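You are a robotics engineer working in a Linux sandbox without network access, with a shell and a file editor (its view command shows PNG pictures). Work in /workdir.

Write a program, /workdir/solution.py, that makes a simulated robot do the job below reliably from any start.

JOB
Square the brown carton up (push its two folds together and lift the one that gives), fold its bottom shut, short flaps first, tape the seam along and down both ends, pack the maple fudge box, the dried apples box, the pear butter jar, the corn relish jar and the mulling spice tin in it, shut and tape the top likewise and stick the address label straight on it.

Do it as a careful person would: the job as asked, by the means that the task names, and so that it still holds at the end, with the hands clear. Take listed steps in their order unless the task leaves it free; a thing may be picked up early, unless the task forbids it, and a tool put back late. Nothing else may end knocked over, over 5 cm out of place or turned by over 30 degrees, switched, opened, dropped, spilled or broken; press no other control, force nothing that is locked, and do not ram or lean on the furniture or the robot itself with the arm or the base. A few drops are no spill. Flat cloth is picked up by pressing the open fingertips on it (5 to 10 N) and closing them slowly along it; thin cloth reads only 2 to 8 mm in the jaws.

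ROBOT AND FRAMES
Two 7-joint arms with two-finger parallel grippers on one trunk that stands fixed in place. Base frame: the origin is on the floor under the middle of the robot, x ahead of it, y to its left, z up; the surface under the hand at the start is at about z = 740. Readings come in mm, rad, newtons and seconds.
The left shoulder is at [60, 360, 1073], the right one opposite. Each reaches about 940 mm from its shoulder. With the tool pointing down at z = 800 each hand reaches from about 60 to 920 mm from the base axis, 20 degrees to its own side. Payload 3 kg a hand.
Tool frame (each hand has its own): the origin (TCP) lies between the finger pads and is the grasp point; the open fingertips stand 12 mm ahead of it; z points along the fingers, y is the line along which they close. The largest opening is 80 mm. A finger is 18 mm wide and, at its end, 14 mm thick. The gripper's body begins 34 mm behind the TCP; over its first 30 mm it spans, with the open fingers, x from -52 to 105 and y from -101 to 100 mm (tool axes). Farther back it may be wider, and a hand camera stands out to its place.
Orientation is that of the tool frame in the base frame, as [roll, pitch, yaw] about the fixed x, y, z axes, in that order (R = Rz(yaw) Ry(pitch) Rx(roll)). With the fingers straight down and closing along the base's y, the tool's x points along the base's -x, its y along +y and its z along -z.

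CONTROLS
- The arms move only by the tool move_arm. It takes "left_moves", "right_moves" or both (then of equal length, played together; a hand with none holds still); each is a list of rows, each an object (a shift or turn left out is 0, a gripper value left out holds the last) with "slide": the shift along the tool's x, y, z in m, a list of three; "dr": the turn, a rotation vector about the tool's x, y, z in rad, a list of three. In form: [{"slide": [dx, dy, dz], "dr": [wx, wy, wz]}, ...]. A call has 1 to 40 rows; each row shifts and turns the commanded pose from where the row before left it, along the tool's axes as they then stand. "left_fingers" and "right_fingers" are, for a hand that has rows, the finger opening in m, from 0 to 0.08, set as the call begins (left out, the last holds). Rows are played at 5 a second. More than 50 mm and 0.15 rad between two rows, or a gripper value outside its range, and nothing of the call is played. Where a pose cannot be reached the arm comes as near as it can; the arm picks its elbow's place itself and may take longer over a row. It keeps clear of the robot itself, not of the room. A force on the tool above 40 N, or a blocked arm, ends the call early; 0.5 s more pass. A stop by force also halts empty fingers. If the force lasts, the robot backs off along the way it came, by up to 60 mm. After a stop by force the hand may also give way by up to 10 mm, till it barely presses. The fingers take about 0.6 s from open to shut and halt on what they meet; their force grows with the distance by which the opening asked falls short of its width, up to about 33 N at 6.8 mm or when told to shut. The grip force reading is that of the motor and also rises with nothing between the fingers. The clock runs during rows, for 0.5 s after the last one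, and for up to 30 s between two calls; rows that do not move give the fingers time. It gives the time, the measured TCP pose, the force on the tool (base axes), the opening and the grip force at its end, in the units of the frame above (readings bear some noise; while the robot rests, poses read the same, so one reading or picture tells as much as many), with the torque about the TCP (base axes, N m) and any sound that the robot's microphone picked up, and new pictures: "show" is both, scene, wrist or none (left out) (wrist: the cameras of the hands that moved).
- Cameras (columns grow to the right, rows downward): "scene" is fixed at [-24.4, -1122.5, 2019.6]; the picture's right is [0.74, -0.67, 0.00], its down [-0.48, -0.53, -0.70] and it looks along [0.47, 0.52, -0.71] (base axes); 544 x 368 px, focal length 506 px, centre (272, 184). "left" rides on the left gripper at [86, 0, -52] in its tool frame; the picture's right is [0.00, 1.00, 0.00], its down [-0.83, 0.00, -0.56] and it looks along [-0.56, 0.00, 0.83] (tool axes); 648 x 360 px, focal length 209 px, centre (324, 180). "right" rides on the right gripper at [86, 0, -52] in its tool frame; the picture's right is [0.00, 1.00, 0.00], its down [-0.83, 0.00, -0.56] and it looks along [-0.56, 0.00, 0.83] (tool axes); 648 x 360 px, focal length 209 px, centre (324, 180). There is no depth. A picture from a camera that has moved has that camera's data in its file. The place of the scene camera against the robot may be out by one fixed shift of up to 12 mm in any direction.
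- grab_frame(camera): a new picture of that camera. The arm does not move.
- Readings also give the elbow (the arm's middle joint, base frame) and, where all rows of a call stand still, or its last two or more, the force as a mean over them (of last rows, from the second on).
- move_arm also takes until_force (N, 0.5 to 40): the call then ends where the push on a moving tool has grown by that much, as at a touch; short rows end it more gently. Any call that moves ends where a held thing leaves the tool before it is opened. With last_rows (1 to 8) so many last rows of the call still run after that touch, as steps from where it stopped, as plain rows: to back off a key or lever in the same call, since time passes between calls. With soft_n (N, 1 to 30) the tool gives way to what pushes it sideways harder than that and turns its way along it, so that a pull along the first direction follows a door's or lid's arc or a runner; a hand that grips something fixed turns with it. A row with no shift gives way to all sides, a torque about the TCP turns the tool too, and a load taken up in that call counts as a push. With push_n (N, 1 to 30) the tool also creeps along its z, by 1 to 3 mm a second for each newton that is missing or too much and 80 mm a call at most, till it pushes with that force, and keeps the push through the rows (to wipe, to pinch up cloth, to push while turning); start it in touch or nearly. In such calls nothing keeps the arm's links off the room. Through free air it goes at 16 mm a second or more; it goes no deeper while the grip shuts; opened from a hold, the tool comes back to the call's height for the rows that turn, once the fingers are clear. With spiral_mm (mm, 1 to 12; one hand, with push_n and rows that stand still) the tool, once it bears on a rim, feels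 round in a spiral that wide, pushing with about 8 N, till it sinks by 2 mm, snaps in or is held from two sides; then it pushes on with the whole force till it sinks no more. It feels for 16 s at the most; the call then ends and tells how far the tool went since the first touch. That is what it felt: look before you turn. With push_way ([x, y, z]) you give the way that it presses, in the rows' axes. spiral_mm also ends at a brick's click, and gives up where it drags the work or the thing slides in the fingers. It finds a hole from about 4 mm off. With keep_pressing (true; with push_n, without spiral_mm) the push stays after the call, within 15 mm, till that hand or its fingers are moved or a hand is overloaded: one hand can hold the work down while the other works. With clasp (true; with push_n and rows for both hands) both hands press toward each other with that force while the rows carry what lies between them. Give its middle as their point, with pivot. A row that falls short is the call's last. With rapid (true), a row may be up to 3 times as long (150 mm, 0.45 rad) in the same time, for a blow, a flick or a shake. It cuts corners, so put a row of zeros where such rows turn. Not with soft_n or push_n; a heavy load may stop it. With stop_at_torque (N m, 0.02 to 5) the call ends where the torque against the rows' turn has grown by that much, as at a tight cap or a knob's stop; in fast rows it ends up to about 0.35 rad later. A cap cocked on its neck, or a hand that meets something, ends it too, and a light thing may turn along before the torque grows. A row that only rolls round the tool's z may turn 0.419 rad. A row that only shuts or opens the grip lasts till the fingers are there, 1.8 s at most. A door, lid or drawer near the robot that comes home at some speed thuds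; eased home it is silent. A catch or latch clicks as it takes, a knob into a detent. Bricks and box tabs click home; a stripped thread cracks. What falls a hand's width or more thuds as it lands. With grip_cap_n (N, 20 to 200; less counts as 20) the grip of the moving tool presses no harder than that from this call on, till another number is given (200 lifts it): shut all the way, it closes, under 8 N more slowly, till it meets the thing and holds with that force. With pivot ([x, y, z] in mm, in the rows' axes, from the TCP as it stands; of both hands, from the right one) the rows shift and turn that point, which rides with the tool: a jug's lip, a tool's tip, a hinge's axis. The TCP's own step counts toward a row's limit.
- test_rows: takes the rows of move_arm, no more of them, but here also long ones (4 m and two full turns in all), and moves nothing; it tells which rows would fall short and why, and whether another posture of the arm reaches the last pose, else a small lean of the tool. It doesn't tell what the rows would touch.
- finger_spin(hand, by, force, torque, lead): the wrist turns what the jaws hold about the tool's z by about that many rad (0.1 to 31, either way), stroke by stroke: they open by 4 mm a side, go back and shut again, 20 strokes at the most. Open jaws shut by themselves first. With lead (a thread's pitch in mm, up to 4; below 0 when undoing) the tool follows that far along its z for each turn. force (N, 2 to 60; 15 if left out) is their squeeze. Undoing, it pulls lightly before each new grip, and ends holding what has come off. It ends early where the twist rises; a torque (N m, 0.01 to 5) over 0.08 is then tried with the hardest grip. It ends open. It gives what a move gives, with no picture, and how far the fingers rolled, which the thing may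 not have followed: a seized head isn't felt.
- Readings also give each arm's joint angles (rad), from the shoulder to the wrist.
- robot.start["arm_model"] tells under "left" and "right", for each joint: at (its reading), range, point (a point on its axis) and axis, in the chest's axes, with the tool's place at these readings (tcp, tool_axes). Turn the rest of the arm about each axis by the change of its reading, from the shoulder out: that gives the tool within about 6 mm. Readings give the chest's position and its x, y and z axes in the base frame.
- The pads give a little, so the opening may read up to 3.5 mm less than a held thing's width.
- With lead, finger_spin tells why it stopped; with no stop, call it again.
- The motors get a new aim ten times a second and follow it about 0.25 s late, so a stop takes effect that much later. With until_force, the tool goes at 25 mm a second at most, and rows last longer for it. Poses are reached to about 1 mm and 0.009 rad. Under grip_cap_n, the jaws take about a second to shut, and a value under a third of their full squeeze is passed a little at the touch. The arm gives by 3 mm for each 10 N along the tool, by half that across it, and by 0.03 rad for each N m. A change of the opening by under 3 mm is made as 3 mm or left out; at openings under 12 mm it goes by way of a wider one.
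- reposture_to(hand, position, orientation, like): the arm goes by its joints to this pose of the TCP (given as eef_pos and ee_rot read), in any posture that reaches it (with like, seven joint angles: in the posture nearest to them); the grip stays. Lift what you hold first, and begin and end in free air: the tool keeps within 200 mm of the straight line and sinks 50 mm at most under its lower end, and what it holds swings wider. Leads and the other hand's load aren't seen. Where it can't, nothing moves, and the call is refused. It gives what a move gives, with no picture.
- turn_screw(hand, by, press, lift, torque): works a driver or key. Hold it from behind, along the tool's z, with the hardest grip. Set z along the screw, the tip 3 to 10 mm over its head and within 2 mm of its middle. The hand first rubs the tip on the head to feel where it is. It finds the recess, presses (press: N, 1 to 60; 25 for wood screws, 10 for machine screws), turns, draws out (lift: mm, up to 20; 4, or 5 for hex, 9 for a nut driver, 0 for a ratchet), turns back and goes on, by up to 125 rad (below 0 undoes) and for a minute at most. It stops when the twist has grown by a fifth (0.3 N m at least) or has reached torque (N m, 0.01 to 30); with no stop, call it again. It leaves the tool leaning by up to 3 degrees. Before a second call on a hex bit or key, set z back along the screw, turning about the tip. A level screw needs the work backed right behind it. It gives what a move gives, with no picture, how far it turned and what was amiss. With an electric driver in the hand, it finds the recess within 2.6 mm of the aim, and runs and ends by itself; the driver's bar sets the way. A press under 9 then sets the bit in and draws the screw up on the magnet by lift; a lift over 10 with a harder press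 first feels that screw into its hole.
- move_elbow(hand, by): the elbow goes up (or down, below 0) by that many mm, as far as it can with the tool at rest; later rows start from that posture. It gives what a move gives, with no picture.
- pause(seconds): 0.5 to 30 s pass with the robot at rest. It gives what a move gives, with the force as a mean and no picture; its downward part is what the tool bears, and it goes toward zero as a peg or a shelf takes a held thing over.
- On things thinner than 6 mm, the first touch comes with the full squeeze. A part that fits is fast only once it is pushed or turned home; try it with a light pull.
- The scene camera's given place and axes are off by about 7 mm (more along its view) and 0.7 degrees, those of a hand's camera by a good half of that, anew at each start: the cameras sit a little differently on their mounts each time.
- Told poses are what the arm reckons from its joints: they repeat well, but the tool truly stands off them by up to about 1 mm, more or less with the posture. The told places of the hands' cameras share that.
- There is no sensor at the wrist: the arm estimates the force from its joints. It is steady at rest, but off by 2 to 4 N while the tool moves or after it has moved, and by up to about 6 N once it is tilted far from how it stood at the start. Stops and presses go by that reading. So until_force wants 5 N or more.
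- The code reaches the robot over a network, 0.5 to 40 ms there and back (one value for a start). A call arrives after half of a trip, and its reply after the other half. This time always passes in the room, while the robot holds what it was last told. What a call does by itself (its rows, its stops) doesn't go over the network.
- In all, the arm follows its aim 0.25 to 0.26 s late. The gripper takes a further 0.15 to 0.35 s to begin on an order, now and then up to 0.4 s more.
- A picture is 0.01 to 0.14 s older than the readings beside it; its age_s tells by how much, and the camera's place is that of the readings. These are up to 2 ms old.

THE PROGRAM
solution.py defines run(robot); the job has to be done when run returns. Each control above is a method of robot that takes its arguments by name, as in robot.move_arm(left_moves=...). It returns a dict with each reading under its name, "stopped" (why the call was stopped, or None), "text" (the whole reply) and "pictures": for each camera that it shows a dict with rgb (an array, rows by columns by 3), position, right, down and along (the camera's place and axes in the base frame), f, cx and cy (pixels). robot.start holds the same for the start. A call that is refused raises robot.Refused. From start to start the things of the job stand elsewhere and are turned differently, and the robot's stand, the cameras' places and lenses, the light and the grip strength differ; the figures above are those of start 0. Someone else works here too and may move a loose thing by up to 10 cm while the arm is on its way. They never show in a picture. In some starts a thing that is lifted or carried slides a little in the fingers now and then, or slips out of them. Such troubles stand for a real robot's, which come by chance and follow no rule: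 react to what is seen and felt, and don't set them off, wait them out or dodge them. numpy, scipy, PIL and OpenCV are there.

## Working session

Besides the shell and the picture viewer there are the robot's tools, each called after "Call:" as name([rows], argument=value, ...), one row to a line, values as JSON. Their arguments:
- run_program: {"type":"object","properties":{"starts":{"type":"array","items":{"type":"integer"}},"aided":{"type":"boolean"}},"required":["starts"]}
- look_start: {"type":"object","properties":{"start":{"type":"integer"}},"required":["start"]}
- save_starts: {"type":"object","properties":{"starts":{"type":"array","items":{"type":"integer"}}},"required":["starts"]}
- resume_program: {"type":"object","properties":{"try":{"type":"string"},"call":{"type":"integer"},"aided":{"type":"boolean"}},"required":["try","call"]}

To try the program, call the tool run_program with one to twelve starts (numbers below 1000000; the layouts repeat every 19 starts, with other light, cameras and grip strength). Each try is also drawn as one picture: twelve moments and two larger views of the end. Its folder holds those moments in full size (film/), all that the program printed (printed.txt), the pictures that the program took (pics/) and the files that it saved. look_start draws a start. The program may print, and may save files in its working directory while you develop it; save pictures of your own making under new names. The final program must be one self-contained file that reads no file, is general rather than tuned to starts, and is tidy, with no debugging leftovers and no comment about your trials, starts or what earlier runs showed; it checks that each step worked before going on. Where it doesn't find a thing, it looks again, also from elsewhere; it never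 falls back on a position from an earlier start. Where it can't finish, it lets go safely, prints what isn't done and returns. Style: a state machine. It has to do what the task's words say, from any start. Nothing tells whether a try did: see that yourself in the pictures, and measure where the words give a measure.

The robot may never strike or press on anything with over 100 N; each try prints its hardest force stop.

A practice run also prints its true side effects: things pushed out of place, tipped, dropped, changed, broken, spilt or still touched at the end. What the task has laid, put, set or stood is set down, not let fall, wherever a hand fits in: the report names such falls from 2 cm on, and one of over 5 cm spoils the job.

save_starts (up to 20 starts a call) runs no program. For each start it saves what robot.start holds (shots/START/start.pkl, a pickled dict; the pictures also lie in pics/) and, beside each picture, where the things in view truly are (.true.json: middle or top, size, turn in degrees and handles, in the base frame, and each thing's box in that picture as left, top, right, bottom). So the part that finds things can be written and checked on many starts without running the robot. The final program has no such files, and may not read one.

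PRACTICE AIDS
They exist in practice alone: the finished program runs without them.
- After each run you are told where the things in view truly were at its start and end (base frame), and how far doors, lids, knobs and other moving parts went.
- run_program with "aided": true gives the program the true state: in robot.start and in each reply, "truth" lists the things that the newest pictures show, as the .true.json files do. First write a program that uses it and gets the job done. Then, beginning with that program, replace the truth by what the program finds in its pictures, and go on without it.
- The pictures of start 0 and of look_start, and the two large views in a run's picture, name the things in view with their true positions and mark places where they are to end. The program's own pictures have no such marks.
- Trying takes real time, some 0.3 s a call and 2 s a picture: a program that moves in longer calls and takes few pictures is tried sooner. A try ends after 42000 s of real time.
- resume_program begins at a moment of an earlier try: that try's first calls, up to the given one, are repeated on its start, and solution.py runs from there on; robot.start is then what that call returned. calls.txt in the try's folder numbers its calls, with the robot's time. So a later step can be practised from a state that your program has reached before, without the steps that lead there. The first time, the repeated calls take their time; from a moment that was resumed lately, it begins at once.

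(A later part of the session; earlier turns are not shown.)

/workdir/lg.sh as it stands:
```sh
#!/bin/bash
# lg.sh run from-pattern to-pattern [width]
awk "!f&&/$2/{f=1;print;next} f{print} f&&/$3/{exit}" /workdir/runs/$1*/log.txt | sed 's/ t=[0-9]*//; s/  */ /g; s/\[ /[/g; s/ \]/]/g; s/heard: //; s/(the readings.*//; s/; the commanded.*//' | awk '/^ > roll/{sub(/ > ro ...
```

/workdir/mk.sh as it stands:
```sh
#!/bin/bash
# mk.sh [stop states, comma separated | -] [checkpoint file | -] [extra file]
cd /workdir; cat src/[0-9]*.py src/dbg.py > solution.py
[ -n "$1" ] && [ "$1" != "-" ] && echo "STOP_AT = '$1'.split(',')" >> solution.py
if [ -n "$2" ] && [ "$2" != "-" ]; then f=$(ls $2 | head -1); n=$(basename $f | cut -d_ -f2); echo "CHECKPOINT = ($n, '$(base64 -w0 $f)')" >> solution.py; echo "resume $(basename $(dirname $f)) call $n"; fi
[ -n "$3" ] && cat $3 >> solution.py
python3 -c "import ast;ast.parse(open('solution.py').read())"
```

Call:
run_program(starts=[46], aided=true)

```text
start 46: the program ran to its end; ended at 231 s after 81 calls; force stops 0; side effects: none; picture: runs/076_start46/film.png
truly, at the start (base frame, mm): brown carton middle [672.0, -370.0, 742.0], turned -81.0 degrees; maple fudge box middle [706.0, -142.0, 758.0], turned -126.0 degrees; brown carton inside top [623.0, -378.0, 818.0], turned -81.0 degrees; dried apples box middle [745.0, -26.0, 762.0], turned -31.0 degrees; pear butter jar middle [604.0, -150.0, 763.0], turned -89.0 degrees; corn relish jar middle [607.0, -72.0, 763.0], turned 130.0 degrees; mulling spice tin middle [659.0, 67.0, 760.0], turned 158.0 degrees; address label middle [861.0, -50.0, 815.0], turned -81.0 degrees; brown carton left bottom flap middle [579.0, -355.0, 748.0], turned to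 0.0 degrees (shut 90.0, open 0.0); brown carton front bottom flap middle [579.0, -385.0, 742.0], turned to 0.0 degrees (shut 90.0, open 0.0); brown carton back bottom flap middle [603.0, -533.0, 751.0], turned to 0.0 degrees (shut 90.0, open 0.0); brown carton left wall middle [667.0, -340.0, 748.0], turned to 2.0 degrees (shut 90.0, open 0.0); brown carton back wall middle [696.0, -518.0, 751.0], turned to 178.0 degrees (shut 90.0, open 0.0); brown carton left top flap middle [756.0, -326.0, 748.0], turned to 0.0 degrees (shut 90.0, open 0.0); brown carton front top flap middle [765.0, -355.0, 742.0], turned to 0.0 degrees (shut 90.0, open 0.0); brown carton back top flap middle [788.0, -503.0, 751.0], turned to 0.0 degrees (shut 90.0, open 0.0)
truly, at the end (base frame, mm): brown carton middle [672.0, -370.0, 742.0], turned -81.0 degrees; maple fudge box middle [706.0, -142.0, 758.0], turned -126.0 degrees; brown carton inside top [623.0, -378.0, 818.0], turned -81.0 degrees; dried apples box middle [745.0, -26.0, 762.0], turned -31.0 degrees; pear butter jar middle [604.0, -150.0, 763.0], turned -89.0 degrees; corn relish jar middle [607.0, -72.0, 763.0], turned 130.0 degrees; mulling spice tin middle [659.0, 67.0, 760.0], turned 158.0 degrees; address label middle [861.0, -50.0, 815.0], turned -81.0 degrees; brown carton back bottom flap middle [603.0, -533.0, 751.0], turned to 0.0 degrees (shut 90.0, open 0.0); brown carton front bottom flap middle [579.0, -385.0, 742.0], turned to 0.0 degrees (shut 90.0, open 0.0); brown carton left bottom flap middle [579.0, -355.0, 748.0], turned to 0.0 degrees (shut 90.0, open 0.0); brown carton back wall middle [696.0, -518.0, 751.0], turned to 178.0 degrees (shut 90.0, open 0.0); brown carton left wall middle [667.0, -340.0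, 748.0], turned to 2.0 degrees (shut 90.0, open 0.0); brown carton back top flap middle [788.0, -503.0, 751.0], turned to 0.0 degrees (shut 90.0, open 0.0); brown carton front top flap middle [765.0, -355.0, 742.0], turned to 0.0 degrees (shut 90.0, open 0.0); brown carton left top flap middle [756.0, -326.0, 748.0], turned to 0.0 degrees (shut 90.0, open 0.0)
truly, parts that move: brown carton left bottom flap turns from 90 (shut) to 0 (open) degrees: 0 at the start, 0 to 0 on the way, 0 at the end; brown carton front bottom flap turns from 90 (shut) to 0 (open) degrees: 0 at the start, 0 to 0 on the way, 0 at the end; brown carton back bottom flap turns from 90 (shut) to 0 (open) degrees: 0 at the start, 0 to 0 on the way, 0 at the end; brown carton left wall turns from 90 (shut) to 0 (open) degrees: 2 at the start, 2 to 2 on the way, 2 at the end; brown carton back wall turns from 90 (shut) to 0 (open) degrees: 178 at the start, 178 to 178 on the way, 178 at the end; brown carton left top flap turns from 90 (shut) to 0 (open) degrees: 0 at the start, 0 to 0 on the way, 0 at the end; brown carton front top flap turns from 90 (shut) to 0 (open) degrees: 0 at the start, 0 to 0 on the way, 0 at the end; brown carton back top flap turns from 90 (shut) to 0 (open) degrees: 0 at the start, 0 to 0 on the way, 0 at the end
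ended #81 t=231
```

```bash
cd /workdir; grep -E "== site|short by" runs/076_start46/log.txt | sed 's/F\[[^]]*\]//g' | cut -c1-260
```

```text
== site 636 -70 163
== site 616 -70 163
== site 636 -150 163
== site 666 -70 163
== site 666 -150 163
== site 656 -90 171
== site 656 -60 155
== site 616 -150 171
== site 680 -100 163
```

```bash
cd /workdir; ./mk.sh - -
```

```text
(no output)
```

Call:
run_program(starts=[46,42,43,44], aided=true)

```text
start 46: the program ran to its end; ended at 636 s after 309 calls; force stops 0; side effects: parcel on the floor; picture: runs/077_start46/film.png
truly, at the start (base frame, mm): brown carton middle [672.0, -370.0, 742.0], turned -81.0 degrees; maple fudge box middle [706.0, -142.0, 758.0], turned -126.0 degrees; brown carton inside top [623.0, -378.0, 818.0], turned -81.0 degrees; dried apples box middle [745.0, -26.0, 762.0], turned -31.0 degrees; pear butter jar middle [604.0, -150.0, 763.0], turned -89.0 degrees; corn relish jar middle [607.0, -72.0, 763.0], turned 130.0 degrees; mulling spice tin middle [659.0, 67.0, 760.0], turned 158.0 degrees; address label middle [861.0, -50.0, 815.0], turned -81.0 degrees; brown carton left bottom flap middle [579.0, -355.0, 748.0], turned to 0.0 degrees (shut 90.0, open 0.0); brown carton front bottom flap middle [579.0, -385.0, 742.0], turned to 0.0 degrees (shut 90.0, open 0.0); brown carton back bottom flap middle [603.0, -533.0, 751.0], turned to 0.0 degrees (shut 90.0, open 0.0); brown carton left wall middle [667.0, -340.0, 748.0], turned to 2.0 degrees (shut 90.0, open 0.0); brown carton back wall middle [696.0, -518.0, 751.0], turned to 178.0 degrees (shut 90.0, open 0.0); brown carton left top flap middle [756.0, -326.0, 748.0], turned to 0.0 degrees (shut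 90.0, open 0.0); brown carton front top flap middle [765.0, -355.0, 742.0], turned to 0.0 degrees (shut 90.0, open 0.0); brown carton back top flap middle [788.0, -503.0, 751.0], turned to 0.0 degrees (shut 90.0, open 0.0)
truly, at the end (base frame, mm): brown carton middle [341.0, 275.0, 109.0], turned -111.0 degrees; maple fudge box middle [583.0, 161.0, 758.0], turned -107.0 degrees; brown carton inside top [360.0, 185.0, 108.0], turned -111.0 degrees; dried apples box middle [622.0, 250.0, 762.0], turned -107.0 degrees; pear butter jar middle [704.0, 154.0, 763.0], turned -156.0 degrees; corn relish jar middle [777.0, 214.0, 763.0], turned 63.0 degrees; mulling spice tin middle [696.0, 224.0, 760.0], turned 92.0 degrees; address label middle [861.0, -50.0, 815.0], turned -81.0 degrees
truly, parts that move: brown carton left bottom flap turns from 90 (shut) to 0 (open) degrees: 0 at the start, 0 to 147.3 on the way, 93.4 at the end; brown carton front bottom flap turns from 90 (shut) to 0 (open) degrees: 0 at the start, -27.4 to 88.8 on the way, -5.3 at the end; brown carton back bottom flap turns from 90 (shut) to 0 (open) degrees: 0 at the start, -0.8 to 90.7 on the way, 51 at the end; brown carton left wall turns from 90 (shut) to 0 (open) degrees: 2 at the start, 2 to 92.5 on the way, 87.4 at the end; brown carton back wall turns from 90 (shut) to 0 (open) degrees: 178 at the start, 87.5 to 178 on the way, 92.6 at the end; brown carton left top flap turns from 90 (shut) to 0 (open) degrees: 0 at the start, 0 to 0 on the way, -0 at the end; brown carton front top flap turns from 90 (shut) to 0 (open) degrees: 0 at the start, -1.8 to 4 on the way, 0.4 at the end; brown carton back top flap turns from 90 (shut) to 0 (open) degrees: 0 at the start, -3 to 5.8 on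 the way, -0.6 at the end
tape: the tape has not been cut
recover: the carton does not stand where it did
recover: the carton does not stand where it did
recover: the carton does not stand where it did
recover: the carton does not stand where it did
recover: the carton does not stand where it did
recover: the carton does not stand where it did
Not done: tape the bottom; pack the goods; fold the top shut; tape the top; stick the label on
ended #309 t=636

start 42: the program ran to its end; ended at 553 s after 267 calls; force stops 0; side effects: none; picture: runs/077_start42/film.png
truly, at the start (base frame, mm): brown carton middle [749.0, -267.0, 742.0], turned -91.0 degrees; maple fudge box middle [731.0, -48.0, 758.0], turned 129.0 degrees; brown carton inside top [700.0, -266.0, 818.0], turned -91.0 degrees; dried apples box middle [715.0, 56.0, 762.0], turned -82.0 degrees; pear butter jar middle [607.0, -17.0, 763.0], turned -108.0 degrees; corn relish jar middle [582.0, 199.0, 763.0], turned -92.0 degrees; mulling spice tin middle [631.0, 106.0, 760.0], turned -68.0 degrees; address label middle [887.0, 30.0, 815.0], turned -86.0 degrees; brown carton back bottom flap middle [654.0, -415.0, 751.0], turned to 0.0 degrees (shut 90.0, open 0.0); brown carton right bottom flap middle [657.0, -446.0, 744.0], turned to -0.0 degrees (shut 90.0, open 0.0); brown carton front bottom flap middle [655.0, -265.0, 742.0], turned to 0.0 degrees (shut 90.0, open 0.0); brown carton left bottom flap middle [660.0, -235.0, 748.0], turned to 0.0 degrees (shut 90.0, open 0.0); brown carton back wall middle [747.0, -417.0, 751.0], turned to 178.0 degrees (shut 90.0, open 0.0); brown carton right wall middle [747.0, -447.0, 744.0], turned to 2.0 degrees (shut 90.0, open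 0.0); label feeder middle [913.0, 32.0, 777.0], turned -86.0 degrees; brown carton left wall middle [750.0, -237.0, 748.0], turned to 2.0 degrees (shut 90.0, open 0.0)
truly, at the end (base frame, mm): brown carton middle [241.0, 1735.0, 2.0], turned -116.0 degrees; maple fudge box middle [730.0, 333.0, 758.0], turned 73.0 degrees; dried apples box middle [623.0, 278.0, 762.0], turned -107.0 degrees; pear butter jar middle [777.0, 243.0, 763.0], turned -175.0 degrees; corn relish jar middle [582.0, 199.0, 763.0], turned -92.0 degrees; mulling spice tin middle [697.0, 253.0, 760.0], turned -135.0 degrees; address label middle [887.0, 30.0, 815.0], turned -86.0 degrees; red tape gun middle [777.0, -587.0, 769.0], turned 17.0 degrees
truly, parts that move: brown carton back bottom flap turns from 90 (shut) to 0 (open) degrees: 0 at the start, -0.9 to 90 on the way, 90 at the end; brown carton right bottom flap turns from 90 (shut) to 0 (open) degrees: -0 at the start, -0 to 112.6 on the way, 89.7 at the end; brown carton front bottom flap turns from 90 (shut) to 0 (open) degrees: 0 at the start, -3.4 to 88.2 on the way, 88.2 at the end; brown carton left bottom flap turns from 90 (shut) to 0 (open) degrees: 0 at the start, 0 to 112.5 on the way, 89.7 at the end; brown carton back wall turns from 90 (shut) to 0 (open) degrees: 178 at the start, 89.6 to 178 on the way, 92.6 at the end; brown carton right wall turns from 90 (shut) to 0 (open) degrees: 2 at the start, 2 to 90.4 on the way, 87.4 at the end; brown carton left wall turns from 90 (shut) to 0 (open) degrees: 2 at the start, 2 to 90.4 on the way, 87.4 at the end; brown carton back top flap turns from 90 (shut) to 0 (open) degrees: 0 at the start, 0 to 2.2 on the way, 1.5 at the end
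tape: the roller is caught
recover: the carton does not stand where it did
recover: the carton does not stand where it did
recover: the carton does not stand where it did
recover: the carton does not stand where it did
recover: the carton does not stand where it did
recover: the carton does not stand where it did
Not done: tape the bottom; pack the goods; fold the top shut; tape the top; stick the label on
ended #267 t=553

start 43: the program ran to its end; ended at 1106 s after 489 calls; force stops 0; side effects: maple fudge box was let fall 4 cm into its place; dried apples box was let fall 3 cm into its place; pear butter jar was let fall 3 cm into its place; corn relish jar was let fall 3 cm into its place; mulling spice tin was let fall 4 cm into its place; picture: runs/077_start43/film.png
truly, at the start (base frame, mm): brown carton middle [785.0, -216.0, 742.0], turned -87.0 degrees; maple fudge box middle [577.0, 129.0, 758.0], turned 86.0 degrees; brown carton inside top [736.0, -219.0, 818.0], turned -87.0 degrees; dried apples box middle [767.0, 192.0, 762.0], turned 100.0 degrees; pear butter jar middle [686.0, -45.0, 763.0], turned -136.0 degrees; corn relish jar middle [750.0, 60.0, 763.0], turned -175.0 degrees; mulling spice tin middle [676.0, 140.0, 760.0], turned 108.0 degrees; address label middle [880.0, 4.0, 815.0], turned -110.0 degrees; brown carton left bottom flap middle [694.0, -191.0, 748.0], turned to 0.0 degrees (shut 90.0, open 0.0); brown carton front bottom flap middle [692.0, -221.0, 742.0], turned to 0.0 degrees (shut 90.0, open 0.0); brown carton back bottom flap middle [700.0, -371.0, 751.0], turned to 0.0 degrees (shut 90.0, open 0.0); brown carton right bottom flap middle [706.0, -401.0, 744.0], turned to -0.0 degrees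 (shut 90.0, open 0.0); brown carton left wall middle [784.0, -186.0, 748.0], turned to 2.0 degrees (shut 90.0, open 0.0)
truly, at the end (base frame, mm): brown carton middle [658.0, -197.0, 797.0], turned 173.0 degrees; address label middle [671.0, -97.0, 855.0], turned -95.0 degrees; brown carton front top flap middle [663.0, -159.0, 853.0], turned to 90.1 degrees (shut 90.0, open 0.0); brown carton right top flap middle [596.0, -111.0, 849.0], turned to 89.8 degrees (shut 90.0, open 0.0); red tape gun middle [847.0, -580.0, 769.0], turned 31.0 degrees
truly, parts that move: brown carton left bottom flap turns from 90 (shut) to 0 (open) degrees: 0 at the start, 0 to 113.5 on the way, 89.7 at the end; brown carton front bottom flap turns from 90 (shut) to 0 (open) degrees: 0 at the start, -3.4 to 90.1 on the way, 90 at the end; brown carton back bottom flap turns from 90 (shut) to 0 (open) degrees: 0 at the start, -0.9 to 90.3 on the way, 90 at the end; brown carton right bottom flap turns from 90 (shut) to 0 (open) degrees: -0 at the start, -0 to 111.8 on the way, 89.7 at the end; brown carton left wall turns from 90 (shut) to 0 (open) degrees: 2 at the start, 2 to 89.8 on the way, 87.4 at the end; brown carton back wall turns from 90 (shut) to 0 (open) degrees: 178 at the start, 90.2 to 178 on the way, 92.6 at the end; brown carton right wall turns from 90 (shut) to 0 (open) degrees: 2 at the start, 2 to 89.8 on the way, 87.4 at the end; brown carton back top flap turns from 90 (shut) to 0 (open) degrees: 0 at the start, -148.8 to 90.3 on the way, 90.1 at the end
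pack: the fingers met something over the pear butter jar
The parcel is done.
ended #489 t=1106

start 44: the program ran to its end; ended at 1171 s after 545 calls; force stops 0; side effects: none; picture: runs/077_start44/film.png
truly, at the start (base frame, mm): brown carton middle [719.0, -239.0, 742.0], turned -113.0 degrees; maple fudge box middle [774.0, -40.0, 758.0], turned -171.0 degrees; brown carton inside top [673.0, -219.0, 818.0], turned -113.0 degrees; dried apples box middle [716.0, 221.0, 762.0], turned -118.0 degrees; pear butter jar middle [659.0, -42.0, 763.0], turned 96.0 degrees; corn relish jar middle [635.0, 53.0, 763.0], turned 104.0 degrees; mulling spice tin middle [722.0, 48.0, 760.0], turned -73.0 degrees; address label middle [809.0, 72.0, 815.0], turned -91.0 degrees; brown carton back bottom flap middle [574.0, -340.0, 751.0], turned to 0.0 degrees (shut 90.0, open 0.0); brown carton right bottom flap middle [565.0, -369.0, 744.0], turned to -0.0 degrees (shut 90.0, open 0.0); brown carton front bottom flap middle [632.0, -202.0, 742.0], turned to 0.0 degrees (shut 90.0, open 0.0); brown carton left bottom flap middle [648.0, -176.0, 748.0], turned to 0.0 degrees (shut 90.0, open 0.0); brown carton back wall middle [660.0, -376.0, 751.0], turned to 178.0 degrees (shut 90.0, open 0.0); brown carton left wall middle [731.0, -211.0, 748.0], turned to 2.0 degrees (shut 90.0, open 0.0); brown carton back top flap middle [746.0, -413.0, 751.0], turned to 0.0 degrees (shut 90.0, open 0.0); label feeder middle [835.0, 72.0, 777.0], turned -91.0 degrees
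truly, at the end (base frame, mm): brown carton middle [571.0, -167.0, 871.0], turned -9.0 degrees; maple fudge box middle [812.0, 200.0, 758.0], turned 73.0 degrees; brown carton inside top [583.0, -92.0, 921.0], turned -9.0 degrees; dried apples box middle [716.0, 221.0, 762.0], turned -118.0 degrees; pear butter jar middle [751.0, 292.0, 763.0], turned 28.0 degrees; corn relish jar middle [583.0, 162.0, 763.0], turned 37.0 degrees; mulling spice tin middle [622.0, 241.0, 760.0], turned -170.0 degrees; address label middle [809.0, 72.0, 815.0], turned -91.0 degrees; brown carton front bottom flap middle [576.0, -139.0, 952.0], turned to 49.8 degrees (shut 90.0, open 0.0); brown carton back bottom flap middle [591.0, -45.0, 951.0], turned to 50.6 degrees (shut 90.0, open 0.0); brown carton back wall middle [595.0, -16.0, 871.0], turned to 90.1 degrees (shut 90.0, open 0.0); brown carton right bottom flap middle [651.0, -102.0, 925.0], turned to 87.0 degrees (shut 90.0, open 0.0); brown carton left bottom flap middle [515.0, -81.0, 925.0], turned to 87.0 degrees (shut 90.0, open 0.0); brown carton front top flap middle [572.0, -167.0, 778.0], turned to 1.3 degrees (shut 90.0, open 0.0); red tape gun middle [808.0, -609.0, 769.0], turned -7.0 degrees; brown carton right wall middle [689.0, -108.0, 871.0], turned to 89.9 degrees (shut 90.0, open 0.0)
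truly, parts that move: brown carton back bottom flap turns from 90 (shut) to 0 (open) degrees: 0 at the start, -1 to 90.3 on the way, 50.6 at the end; brown carton right bottom flap turns from 90 (shut) to 0 (open) degrees: -0 at the start, -0 to 112.8 on the way, 87 at the end; brown carton front bottom flap turns from 90 (shut) to 0 (open) degrees: 0 at the start, -3.4 to 90.3 on the way, 49.8 at the end; brown carton left bottom flap turns from 90 (shut) to 0 (open) degrees: 0 at the start, 0 to 112.3 on the way, 87 at the end; brown carton back wall turns from 90 (shut) to 0 (open) degrees: 178 at the start, 87.6 to 178 on the way, 90.1 at the end; brown carton left wall turns from 90 (shut) to 0 (open) degrees: 2 at the start, 2 to 92.4 on the way, 89.9 at the end; brown carton back top flap turns from 90 (shut) to 0 (open) degrees: 0 at the start, -1.3 to 1.6 on the way, 0.4 at the end; brown carton front top flap turns from 90 (shut) to 0 (open) degrees: 0 at the start, -1.1 to 5.1 on the way, 1.3 at the end
tape: the roller is caught
tape: the roller is caught
tape: the roller is caught
tape: the roller does not get over the edge
tape: the roller is caught
tape: the roller is caught
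Not done: tape the bottom; pack the goods; fold the top shut; tape the top; stick the label on
ended #545 t=1171
```

View /workdir/runs/077_start43/film.png

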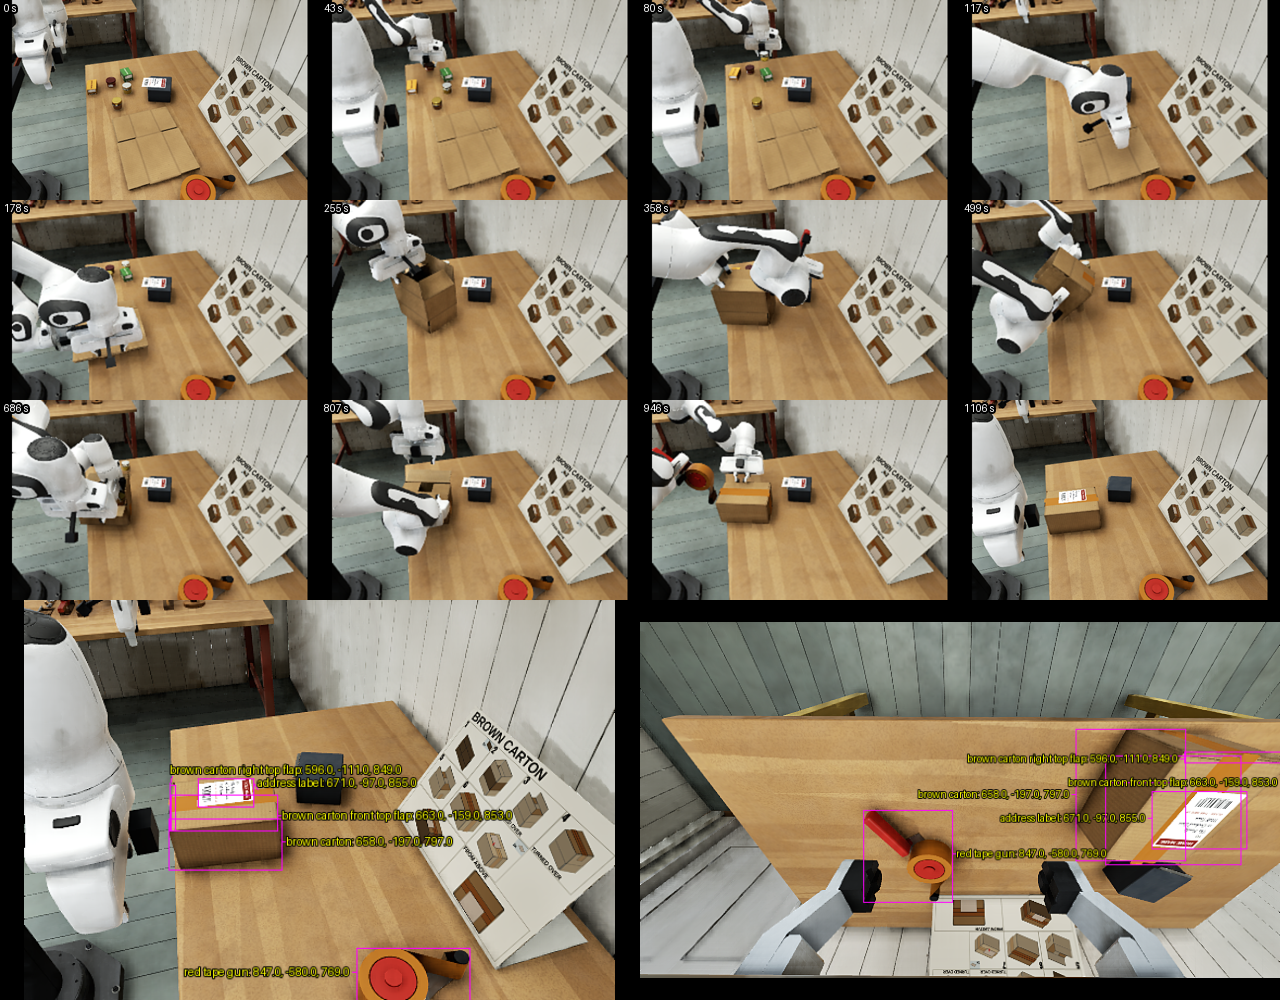

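```bash
cd /workdir; cat rl.sh; for s in 46 42; do echo "#### $s"; ./lg.sh 077_start$s '== tape' '== recover' 170; done
```

```text
#!/bin/bash
# rl.sh run : the roller's log in short
grep -h -B1 '> roll\|tape_shown' runs/$1*/log.txt | grep -v '^--' | sed 's/.*heard: \([a-z, ]*\).*/{\1}/; s/^  #.*//; s/^ >#.*//; s/> roll//; s/push//; s/  */ /g; s/\[ /[/; s/\. / /g; s/\.\]/]/; s/ \]/]/' | tr -d '\n' | sed 's/ > tape_shown\([^]]*\]\)/\nSHOWN\1\n/g'; echo
#### 46

== tape #165
 #166 R[645 -568 788] e[0.4 -0.3 0.8] F[1. 0.2 -5.4] w22.0 
 #167 R[850 -290 1048] e[-1.6 -1.2 1.4] F[2.9 0.3 -6.1] w22.0 
 #168 R[881 -163 1044] e[-1.2 -0.7 1.7] F[4.3 -1.8 -5.1] w22.0 > [-140 -52 -22] push 4.6 -5.1
 #169 R[872 -160 1045] e[-1.1 -1.3 2.5] F[2.8 -1.4 -5.9] w22.0 > [-130 -52 -22] push 3.1 -5.9
 #170 R[869 -157 1042] e[0.1 0.8 -0.1] F[2.9 -0.9 -5.2] w22.0 > [-126. -52. -22.] push -0.1 0.7
 #171 R[866 -157 1042] e[-0.2 0.4 -0.2] F[3.5 -0.5 -5.6] w22.0 > [-123. -52. -22.] push 0.4 0.3
 #172 R[863 -155 1042] e[-0.4 1.2 -0.1] F[4.9 -2.4 -6.5] w22.0 > [-120. -52. -22.] push 2.3 -0.6
 #173 R[860 -154 1043] e[-0.2 0.6 0.6] F[7.2 -2.6 -6.2] w22.0 > [-117. -52. -22.] push 4.6 -0.3
 #174 R[856 -153 1043] e[0.2 0.9 0.5] F[6.5 -3. -5.6] w22.4 > [-112.1 -52. -22.] push 4.0 0.3
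 #175 R[852 -152 1043] e[-0.2 0.8 0.7] F[6.1 -1.9 -5.9] w22.9 > [-108.1 -52. -22.] push 3.3 0.0
 #176 R[849 -151 1043] e[0.4 0.4 0.7] F[6.9 -1.8 -5.9] w23.3 > [-104.1 -52. -22.] push 4.0 0.0
 #177 R[845 -149 1043] e[0.7 1. 1.1] F[7.1 -2.1 -5.5] w23.8 > [-100.1 -52. -22.] push 4.3 0.4
 #178 R[845 -149 1087] e[0.1 0.8 0.4] F[5.9 -1.4 -5.1] w23.9 > [-100.1 -8. -22.] push 2.9 0.8
 #179 R[844 -150 1096] e[-0.4 0.2 0.1] F[5.5 -1.3 -5.7] w23.9 > [-100.1 2. -22.] push 2.5 0.2
 #180 R[844 -149 1099] e[-0.1 0.6 0.] F[5.6 -1.4 -5.4] w23.9 > [-100.1 5. -22.] push 2.7 0.5
 #181 R[844 -149 1102] e[-0.1 1. 0.1] F[5.8 -2. -4.9] w23.9 > [-100.1 8. -22.] push 3.0 1.0
 #182 R[844 -149 1106] e[-0.1 0.8 0.5] F[6. -1.9 -3.1] w23.9 > [-100.1 11. -22.] push 3.2 2.8
 #183 R[844 -149 1109] e[-0.6 1. 0.4] F[4.6 -1.5 -4.2] w23.8 > [-100.1 14. -22.] push 1.7 1.7
 #184 R[844 -149 1112] e[-0.5 0.9 1.] F[5.5 -1.4 -2.8] w23.3 > [-100.1 17. -22.] push 2.6 3.1
 #185 R[844 -149 1114] e[-0.5 1.1 0.] F[3.4 -0.4 -5.8] w22.0 > [-100.1 20. -22.] push 0.3 0.1
 #186 R[833 -144 1127] e[-0.7 1.9 0.2] F[2.3 -1. -6.] w22.0 > [-100.1 26. -18.] push -0.6 -0.1
 #187 R[812 -138 1140] e[-0.8 1.6 0.2] F[3.6 -0.5 -5.4] w22.0 > [-103.1 28. -10.] push 0.5 0.5
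 #188 R[813 -140 1137] e[0.2 -0.3 -0.1] F[3.2 0.5 -5.3] w22.0 > [-103.1 25. -10.] push -0.7 0.1
 #189 R[812 -140 1134] e[-0.2 -0.2 0.5] F[3.3 0.5 -5.5] w22.0 > [-103.1 22. -10.] push -0.6 -0.1
 #190 R[812 -139 1131] e[-0.2 -0.1 0.3] F[3.5 0.6 -5.5] w22.0 > [-103.1 19. -10.] push -0.4 -0.1
 #191 R[812 -140 1128] e[0.1 -0.2 0.1] F[2.4 0.6 -5.5] w22.0 > [-103.1 16. -10.] push -1.5 -0.1
 #192 R[813 -139 1126] e[0.2 0.1 0.8] F[2.9 0.4 -1.7] w22.0 > [-103.1 13. -10.] push -0.9 3.7
 #193 R[808 -138 1126] e[-0.3 -0.2 2.] F[3.7 0.3 2.4] w22.0 > [-99.1 11.5 -10.] push -0.2 7.8
 #194 R[800 -136 1125] e[0.8 -0.8 1.9] F[3.9 0.2 2.1] w22.0 > [-89.1 11.3 -10.] push 0.1 7.5
 #195 R[773 -126 1125] e[0.2 0. 2.3] F[4.1 -1.8 2.5] w22.0 > [-61.1 11. -10.] push 0.9 7.9
 #196 R[743 -117 1125] e[-0. -0.8 2.6] F[3. 0.1 2.2] w22.0 > [-29.8 7.3 -10.] push -0.8 7.6
 #197 R[720 -110 1125] e[0.3 -1.1 2.3] F[4.3 -0.2 2.5] w22.0 > [-4.8 7. -10.] push 0.6 7.9
 #198 L[559 -84 968] e[0.5 1.3 -0.9] F[0.8 -1.8 -1.] w80.0 
 #199 L[584 55 970] e[-0.3 -0.5 1.] F[-1.5 -1.7 0.9] w20.6 
 #200 L[639 -29 954] e[0.3 0.8 0.3] F[1.9 -2.1 -1.9] w20.4 
 #201 L[639 -29 942] e[0.4 0.7 8.4] F[2.8 0.1 18.2] w20.4 
 #202 R[682 -98 1127] e[-0.8 -1.2 -0.7] F[3.5 -2. -4.9] w22.0 > [17.2 6.9 -5.] push 0.4 0.5
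 #203 R[648 -87 1129] e[0.2 -1.8 -0.4] F[6.4 -1.9 -4.2] w22.0 > [37.2 4.8 0.] push 3.1 1.2
 #204 R[599 -71 1130] e[0.8 -2.6 -0.] F[8.6 -1.5 -5.] w23.9 > [62.2 3. 8.] push 5.1 0.4
 #205 R[561 -58 1127] e[1.8 -2.5 -0.6] F[9.2 -1.5 -5.1] w26.2 > [82.2 0.9 14.] push 5.6 0.3
 #206 R[525 -45 1123] e[0. -0.3 0.4] F[4.1 -1.3 0.6] w23.5 > [97.2 -1.2 20.] push 0.7 6.0
 #207 R[404 -6 1072] e[0.7 -1.1 3.1] F[4.6 -1.2 4.6] w24.4 
 #208 R[350 14 967] e[-0.5 1.1 0.] F[0.7 1.2 -2.7] w24.5 > [124.2 -8. 86.] push -3.3 2.7
 #209 R[352 12 967] e[-1.8 0.6 0.2] F[-1.2 3.4 -2.5] w24.4 > [120.2 -8. 86.] push -2.5 0.2
 #210 R[355 12 968] e[-2.1 0.7 0.9] F[-1.6 3.9 -2.2] w24.2 > [117.2 -8. 86.] push -3.0 0.5
 #211 R[356 11 964] e[-2.3 1.1 1.6] F[-3.6 3.8 1.9] w24.4 > [115.5 -12. 86.] push -4.9 4.6
 #212 R[357 12 955] e[-2.6 1.7 2.3] F[-3.8 3.1 2.6] w25.3 > [114.6 -22. 86.] push -4.9 5.3
 #213 R[358 12 939] e[-2.1 1.8 2.4] F[-1.7 4.5 4.1] w27.2 > [113.6 -38. 86.] push -3.3 6.8
 #214 R[360 11 920] e[-1.7 1.7 1.5] F[0.9 6. -0.4] w28.6 > [112.3 -56. 86.] push -1.3 2.3
 #215 R[418 -12 1018] e[-3.9 -1.7 -0.5] F[-5.6 2.4 -0.2] w28.7 > [107.2 -56. 52.] push -6.4 2.5
 #216 R[440 -21 1036] e[-3.2 -3.2 -0.2] F[-4.2 1.3 -0.1] w29.2 > [107.2 -56. 44.] push -4.7 2.6
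 #217 R[457 -27 1045] e[1.4 -5.5 0.] F[6.6 -1.4 -1.7] w29.3 > [108.7 -56. 39.] push 6.4 1.0
 #218 R[467 -30 1051] e[0.7 -5.1 -0.4] F[5.6 -1.6 -2.2] w29.2 > [109.9 -56. 35.] push 5.5 0.5
 #219 R[478 -35 1056] e[0.9 -6. -1.1] F[5.4 -1.1 -2.7] w29.2 > [111.1 -56. 31.] push 5.2 0.0
 #220 R[489 -39 1061] e[0.3 -6.2 -0.8] F[5.5 -1.4 -3.3] w29.2 > [112.3 -56. 27.] push 5.4 -0.6
 (226 s)
== recover #220

#### 42

== tape #154
 #155 R[644 -567 787] e[-0.6 0.6 -0.1] F[0. 0.7 -4.7] w21.8 
 #156 R[846 -261 1046] e[-1.7 0.7 -0.4] F[3.7 -2. -4.5] w21.8 
 #157 R[880 -135 1042] e[-1.6 0.6 -0.7] F[3.4 -1.4 -3.6] w21.8 > [-140 -52 -22] push 3.7 -3.6
 #158 R[871 -132 1042] e[-0.9 0.5 0.] F[5.4 -0.9 -3.8] w21.8 > [-130 -52 -22] push 5.4 -3.8
 #159 R[868 -131 1042] e[-0.1 0.6 0.1] F[4.7 -1.1 -3.7] w21.8 > [-126. -52. -22.] push -0.6 0.1
 #160 R[865 -130 1042] e[-0.5 0.2 -0.2] F[4.5 -1.7 -3.7] w21.8 > [-123. -52. -22.] push -0.6 0.1
 #161 R[862 -128 1042] e[-0.1 0.7 0.1] F[5.6 -1.3 -3.2] w21.8 > [-120. -52. -22.] push 0.3 0.6
 #162 R[860 -128 1043] e[0.5 0.1 0.4] F[7.8 -0.8 -3.6] w21.8 > [-117. -52. -22.] push 2.2 0.2
 #163 R[858 -128 1042] e[0.9 -0.7 0.1] F[10.2 -1. -3.7] w21.8 rip> [-114. -52. -22.] push 4.6 0.1
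 #164 R[853 -127 1043] e[0.8 -1.1 0.7] F[10. -1.3 -3.9] w22.2 > [-109.1 -52. -22.] push 4.5 -0.1
 #165 R[850 -126 1043] e[1.5 -1.7 1.] F[11.2 -1.8 -4.] w22.6 > [-105.1 -52. -22.] push 5.8 -0.2
 #166 R[847 -125 1043] e[2. -1.8 1.1] F[11.1 -1.3 -3.7] w22.6 > [-101.1 -52. -22.] push 5.5 0.1
 #167 R[843 -123 1044] e[2.1 -1.7 1.2] F[12.5 -1.5 -3.6] w22.9 > [-97.1 -52. -22.] push 6.9 0.2
 #168 R[842 -123 1086] e[1.3 -1.4 0.1] F[10.1 -2.8 -4.3] w23.3 rip> [-97.1 -8. -22.] push 5.1 -0.5
 #169 R[843 -123 1096] e[1.6 -1.2 -0.3] F[6.9 -3.5 -3.9] w23.3 > [-97.1 2. -22.] push 2.3 -0.1
 #170 R[831 -118 1111] e[0.9 -0.7 2.4] F[7.7 -1.6 -1.6] w23.3 rip> [-97.1 8. -18.] push 2.4 2.2
 #171 R[810 -110 1123] e[0.6 0.8 1.] F[6.8 -1.1 -1.9] w22.9 > [-100.1 10. -10.] push 1.4 1.9
 #172 R[809 -112 1119] e[0.3 -1.3 0.3] F[7.6 -0.7 -1.8] w22.9 > [-100.1 7. -10.] push 0.6 0.1
 #173 R[810 -112 1119] e[0.5 -1.3 2.8] F[8.3 -1.5 1.8] w22.9 > [-100.1 4. -10.] push 1.5 3.7
 #174 R[807 -112 1119] e[1.5 -2.4 4.3] F[10. -3.2 4.7] w22.9 > [-96.1 2.5 -10.] push 3.7 6.6
 #175 R[798 -108 1113] e[1.9 -2.7 -0.6] F[10. -2.9 -3.] w24.1 rip> [-86.1 2. -10.] push 3.6 -1.1
 #176 R[771 -99 1111] e[1.6 -2.4 -0.4] F[13. -4.5 -4.4] w27.0 > [-58.1 -0.5 -10.] push 7.0 -2.5
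 #177 R[747 -91 1110] e[3.5 -4. 0.8] F[14.2 -4.4 -2.1] w30.0 > [-32. 7.3 -10.] push 8.1 -0.2
 #178 R[724 -85 1108] e[4.8 -6.3 1.5] F[17.4 -6.4 -3.2] w32.6 > [-7. 5.1 -10.] push 11.8 -1.3
 (77 s)
== recover #178
```

View /workdir/runs/077_start46/film.png

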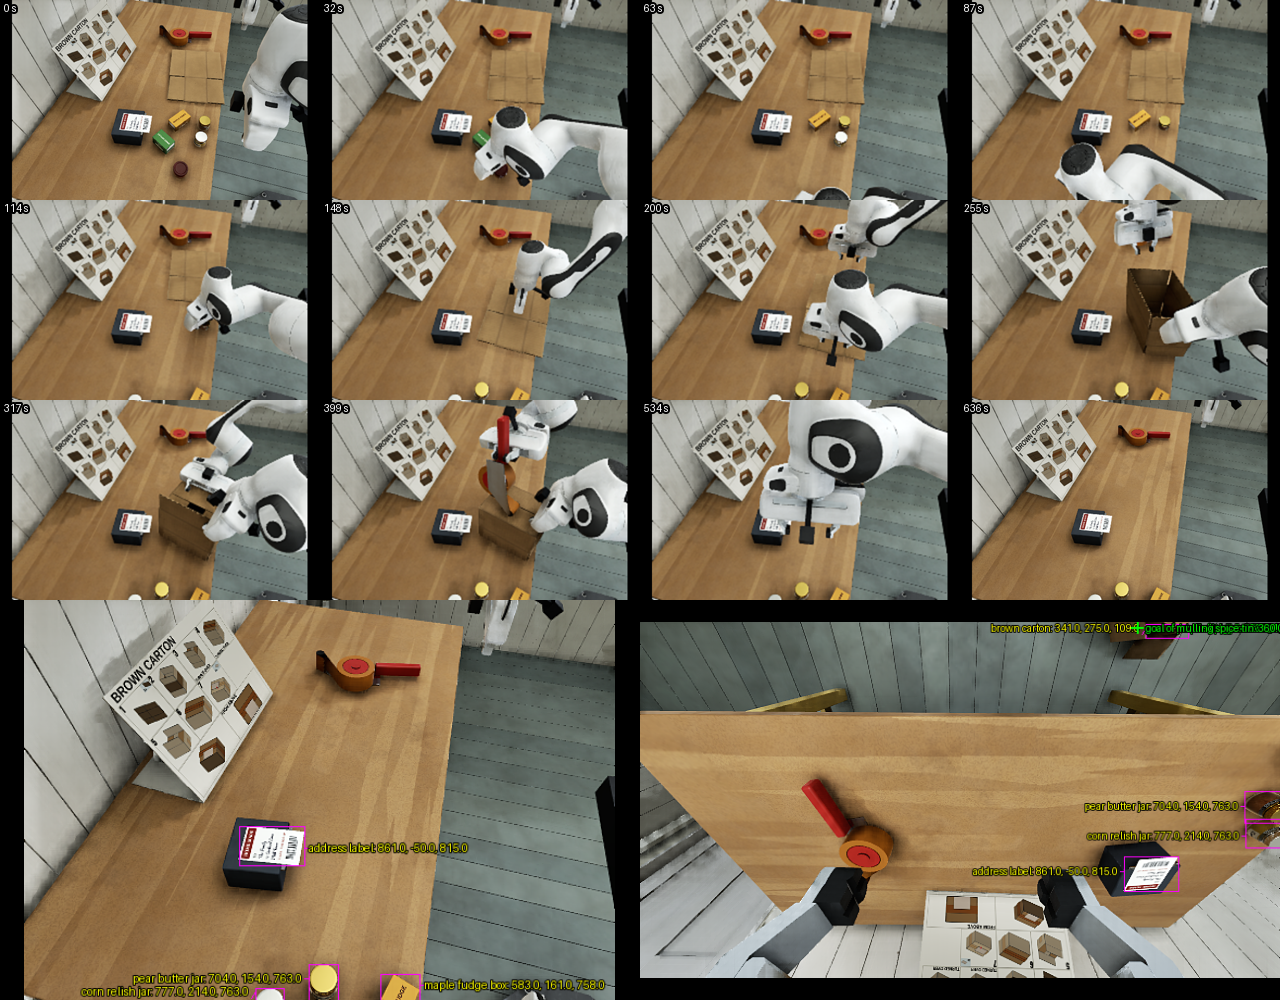

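```bash
cd /workdir; cat offline.py; ./rl.sh 077_start43; ./lg.sh 077_start44 '== tape' '== recover' 170 | cut -c1-120; grep -h "grasp_force\|grip" runs/077_start4*/printed.txt | head -3
```

```text
"""runs the job on a stand-in robot with perfect perception; tells reach and clearances"""
import glob,pickle,sys,time
from dev import truth0
for f in sorted(glob.glob('/workdir/src/[0-9]*.py')): exec(compile(open(f).read(),f,'exec'))
np.set_printoptions(precision=0,suppress=True,linewidth=200)
S0=pickle.load(open('/workdir/shots/0/start.pkl','rb'))
CH={h:Chain(S0['arm_model'][h],Pose(S0['chest position'])) for h in HANDS}
Q0={h:np.array(S0[h+'_joint angles']) for h in HANDS}
src=open('/workdir/fake.py').read(); exec(src[src.index('def _parts'):src.index('def log_call')].replace("print(s.n,s.tag,","(fails or bad or s.loud) and print(' ',s.n,s.tag,").replace("print(s.n,'repose',None if q is None else np.degrees(q).round()); ",""))
Fake.loud=False
class Never(Exception): pass
Fake.Refused=Never
EDGE={0:(540,350),1:(540,350),8:(540,300),9:(540,300),11:(540,300),10:(540,350),13:(590,450),17:(590,450),12:(540,450),15:(540,450),18:(540,450)}
def require(c,m): pass
Eyes.look=lambda s,*h,**k:[]
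Eyes.shoot=lambda s,h:None
Body.heard=lambda s,x:True
for n in ('see_good','see_label','see_carton','see_gun','holds'): setattr(Skills,n,lambda *a,**k:True)
Skills.see_lying=lambda s,v,a,r=0:(setattr(s,'opened',75 if a[0]>40 else 23 if len(a)>1 else a[0]),True)[1]
Skills.roller_lag=lambda s:vec(0,-3.3)
Carton.tape_shown=lambda s,v:[1]
Carton.find_label=lambda s,v:Pose()
Skills.bear_on=lambda s,p,lean,way,lag:(lambda q:(s.roll((*q,lean)),q)[1])(vec(-109.5,p[1]) if way[0]>0 else vec(112,p[1]) if way[0]<0 else vec(p[0],6.7))
def draw_out(s,good,hand,pose,shift,_d=Skills.draw_out): _d(s,good,hand,pose,shift); good.frame=good.frame.moved(shift/2)
Skills.draw_out=draw_out
_grip=Body.grip
Body.grip=lambda s,h,o,**k:_grip(s,h,47 if k.get('grip_cap_n')==20 else o,**k)
def simulate(i,limit=3,loud=(),GUN=None):
    T=truth0(i); fr=lambda n:level(*T[n]['centre'][:2],740,T[n]['yaw'])
    r=Fake(); r.limit=limit; job=Job(r); goods=the_goods()
    for g in goods: g.frame=fr(g.name)
    r.tag='survey'
    for st in STATIONS[:3]: job.visit(st)
    L=job.layout=Layout(job.body,EDGE.get(i,(540,400)),fr('address label')@level(0,0,0,90)@Pose((-57,0,0)),GUN or level(*[(720,-690,740,10),(770,-740,740,0),(660,-620,740,25)][i%3]),fr('brown carton'),goods)
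    print('LAYOUT',i,L.work_site.p[:2]); job.state='clear'
    while job.state:
        r.tag=job.state; r.loud=job.state in loud
        r.obst={'table':(Pose(),(L.front,-1000,700),(1200,L.left,740)),'feeder':(L.label,(0,-59,0),(141,59,75))}
        if job.state in('drag','square','stand'): del r.obst['table']
        if job.state in('label',): del r.obst['feeder']
        if job.state not in('clear','pack'):
            for g in goods:
                if not g.packed: r.obst[g.name[:3]]=(g.frame,(-g.shape.length/2,-g.shape.width/2,0),(g.shape.length/2,g.shape.width/2,g.shape.height))
        r.obst['card']=(Pose((950,-320,740),turn(EY,20)),(0,-220,0),(10,220,300))
        r.held={}
        if job.state in('tape','stow_gun') and job.gun_grip:
            r.held[RIGHT]=job.gun_grip.inv()@np.vstack([p.wire for p in gun_solids()[1:3]])
            c=job.carton; r.obst['carton']=(c.frame,(-108,-78,0),(108,78,c.top))
        job.step()
        if job.troubles: break
    print('   t',round(r.t),'calls',r.n)
 [-140 -52 -22] -0.9 -3.6 [-130 -52 -22] -0.7 -2.1 [-126 -52 -22] -0.2 -1.4 [-123 -52 -22] -0.2 0.4 [-120 -52 -22] 2.9 -0.9{rip} [-117 -52 -22] 3.9 -1.7 [-111.5 -52 -22] 4.9 0.9 [-107.5 -52 -22] 6.1 -0.1 [-103.5 -52 -22] 8.0 0.0{rip} [-103.5 -8 -22] 4.8 -0.7 [-103.5 2 -22] 5.3 -0.7{rip} [-103.5 5 -22] 5.5 3.4 [-103.5 8 -22] 3.2 1.8 [-103.5 11 -22] 1.5 1.0 [-103.5 17 -18] -1.5 -0.4 [-102.5 19 -10] -1.1 -1.8 [-102.5 16 -10] -0.0 1.9 [-102.5 13 -10] -0.6 1.7 [-102.5 10 -10] 1.0 6.0 [-98.5 9.2 -10] 1.3 9.2 [-88.5 9.4 -10] 1.5 9.5{rip} [-60.5 9.6 -10] 1.3 9.1{rip} [-29.6 7.3 -10] 2.3 9.1{rip} [-4.6 7.4 -10] 0.4 9.5{rip} [17.4 7.7 -5] 0.8 9.4{rip} [37.4 7.9 0] 0.5 8.5{rip, rip} [62.4 7.9 8] 2.0 11.4{rip} [82.4 8.7 14] -0.2 10.4{rip} [97.4 9.1 20] 0.7 8.3 [124.4 -8 86] -0.3 0.9 [120.4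 -8 86] 2.0 0.3{rip} [117.4 -8 86] -3.7 0.4 [115.9 -12 86] -6.7 1.5{rip} [115.4 -22 86] -6.6 1.1{rip} [114.9 -38 86] -6.9 1.9 [114.5 -56 86] -7.1 1.5 [110.9 -56 52] -4.4 1.5{snap} [110.9 -56 44] -4.4 -1.0
SHOWN [100 100 100]
 [-140 -52 -22] -0.8 -1.0 [-130 -52 -22] 0.1 -0.1 [-126 -52 -22] 1.1 0.5 [-123 -52 -22] 0.4 0.3 [-120 -52 -22] 3.0 -1.1{rip} [-117 -52 -22] 4.8 0.2 [-112.3 -52 -22] 6.6 0.9{rip, rip} [-112.3 -8 -22] 4.5 0.4{rip} [-112.3 2 -22] 4.2 3.7 [-112.3 5 -22] 1.9 -0.5 [-112.3 11 -18] 0.7 0.9 [-103.3 13 -10] 0.4 0.1 [-103.3 10 -10] 0.0 0.8 [-103.3 7 -10] 0.7 7.3 [-99.3 6.6 -10] 0.1 8.2{rip} [-89.3 6.5 -10] 1.1 6.9{rip} [-61.3 6.1 -10] 0.4 7.0{rip} [-31.9 7.3 -10] -0.2 8.0{rip} [-6.9 7.2 -10] 0.9 9.6{rip} [15.1 7.4 -5] 0.4 7.8{rip} [35.1 7.3 0] -0.8 9.7{rip} [60.1 7.6 8] 0.2 11.2{rip} [80.1 8.3 14] 2.5 10.9{rip} [95.1 8.9 20] 1.4 8.5 [122.1 -8 86] -1.6 0.8{rip} [118.1 -8 86] -1.8 -0.3 [115.1 -8 86] -7.2 0.7 [114.7 -12 86] -7.3 1.2{rip} [114.4 -22 86] -7.4 0.6 [114.1 -38 86] -8.5 0.8{rip} [114.1 -56 86] -5.3 0.9{snap, rip} [110 -56 52] -3.6 -1.3{snap} [110 -56 44] -2.8 -1.9
SHOWN [100 100 100]


== tape #161
 #162 R[646 -568 787] e[1.2 0.3 0.] F[-0.2 -1.8 -4.8] w22.1 
 #163 R[826 -347 1048] e[-1.4 -0.6 1.7] F[1.3 -0.8 -7.] w22.1 
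 #164 R[858 -220 1045] e[-1.5 -0.2 2.4] F[0.2 -2. -5.3] w22.1 > [-140 -52 -22] push 0.8 -5.3
 #165 R[849 -217 1046] e[-1.4 -0.3 3.7] F[3.5 -1.3 -5.4] w22.1 > [-130 -52 -22] push 3.7 -5.4
 #166 R[847 -215 1042] e[0.1 0.9 0.2] F[2.3 -1.2 -3.5] w22.1 > [-126. -52. -22.] push -1.2 1.9
 #167 R[843 -215 1042] e[-0.3 0.1 -0.8] F[3.2 -1.5 -3.4] w22.1 > [-123. -52. -22.] push -0.2 2.0
 #168 R[841 -214 1042] e[-0. 0. -0.1] F[5.1 -2. -5.2] w22.1 > [-120. -52. -22.] push 1.7 0.2
 #169 R[839 -213 1042] e[0.9 -0.4 -0.8] F[5.8 -1.9 -5.9] w22.1 rip> [-117. -52. -22.] push 2.4 -0.5
 #170 R[836 -213 1043] e[0.8 -1.1 0.6] F[6. -3.4 -4.4] w22.1 > [-114. -52. -22.] push 3.0 1.0
 #171 R[831 -211 1042] e[2.2 -1. -0.2] F[7.4 -4.7 -4.7] w22.4 > [-107.7 -52. -22.] push 4.8 0.7
 #172 R[827 -210 1042] e[1.8 -1.4 -0.1] F[7.4 -2.6 -6.7] w22.7 > [-103.7 -52. -22.] push 4.1 -1.3
 #173 R[824 -208 1043] e[2.2 -1.3 0.3] F[7.7 -2.9 -2.8] w23.0 > [-99.7 -52. -22.] push 4.5 2.6
 #174 R[820 -207 1043] e[2.1 -1. 0.6] F[8.5 -2. -3.7] w23.4 > [-95.7 -52. -22.] push 5.0 1.7
 #175 R[819 -207 1086] e[1.1 -1.3 -0.1] F[7.4 -3.6 -7.2] w23.7 > [-95.7 -8. -22.] push 4.4 -1.8
 #176 R[819 -207 1096] e[1.6 -0.7 -0.5] F[4.2 -4.3 -4.2] w23.7 > [-95.7 2. -22.] push 1.6 1.2
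 #177 R[808 -203 1111] e[1.2 -1.2 1.6] F[7.7 -1.9 -4.8] w23.7 > [-95.7 8. -18.] push 4.2 0.6
 #178 R[786 -195 1122] e[-0.1 0.2 -0.1] F[4. -3.2 -4.7] w22.7 > [-98.7 10. -10.] push 1.1 0.7
 #179 R[787 -196 1121] e[0.8 -0.8 2.] F[5.3 -2.9 0.9] w22.7 > [-98.7 7. -10.] push 1.1 5.6
 #180 R[784 -195 1122] e[1.6 -1. 3.7] F[9.8 -3.9 2.7] w22.7 > [-94.7 6.1 -10.] push 5.7 7.4
 #181 R[774 -190 1124] e[1.9 0.3 6.2] F[11.4 -2.3 5.8] w23.7 > [-84.7 5.8 -10.] push 6.7 10.5
 #182 R[749 -182 1129] e[3.3 -0.8 10.7] F[17. -4.1 14.] w25.6 > [-56.7 6.3 -10.] push 12.6 18.7
 (71 s)
== recover #182
```

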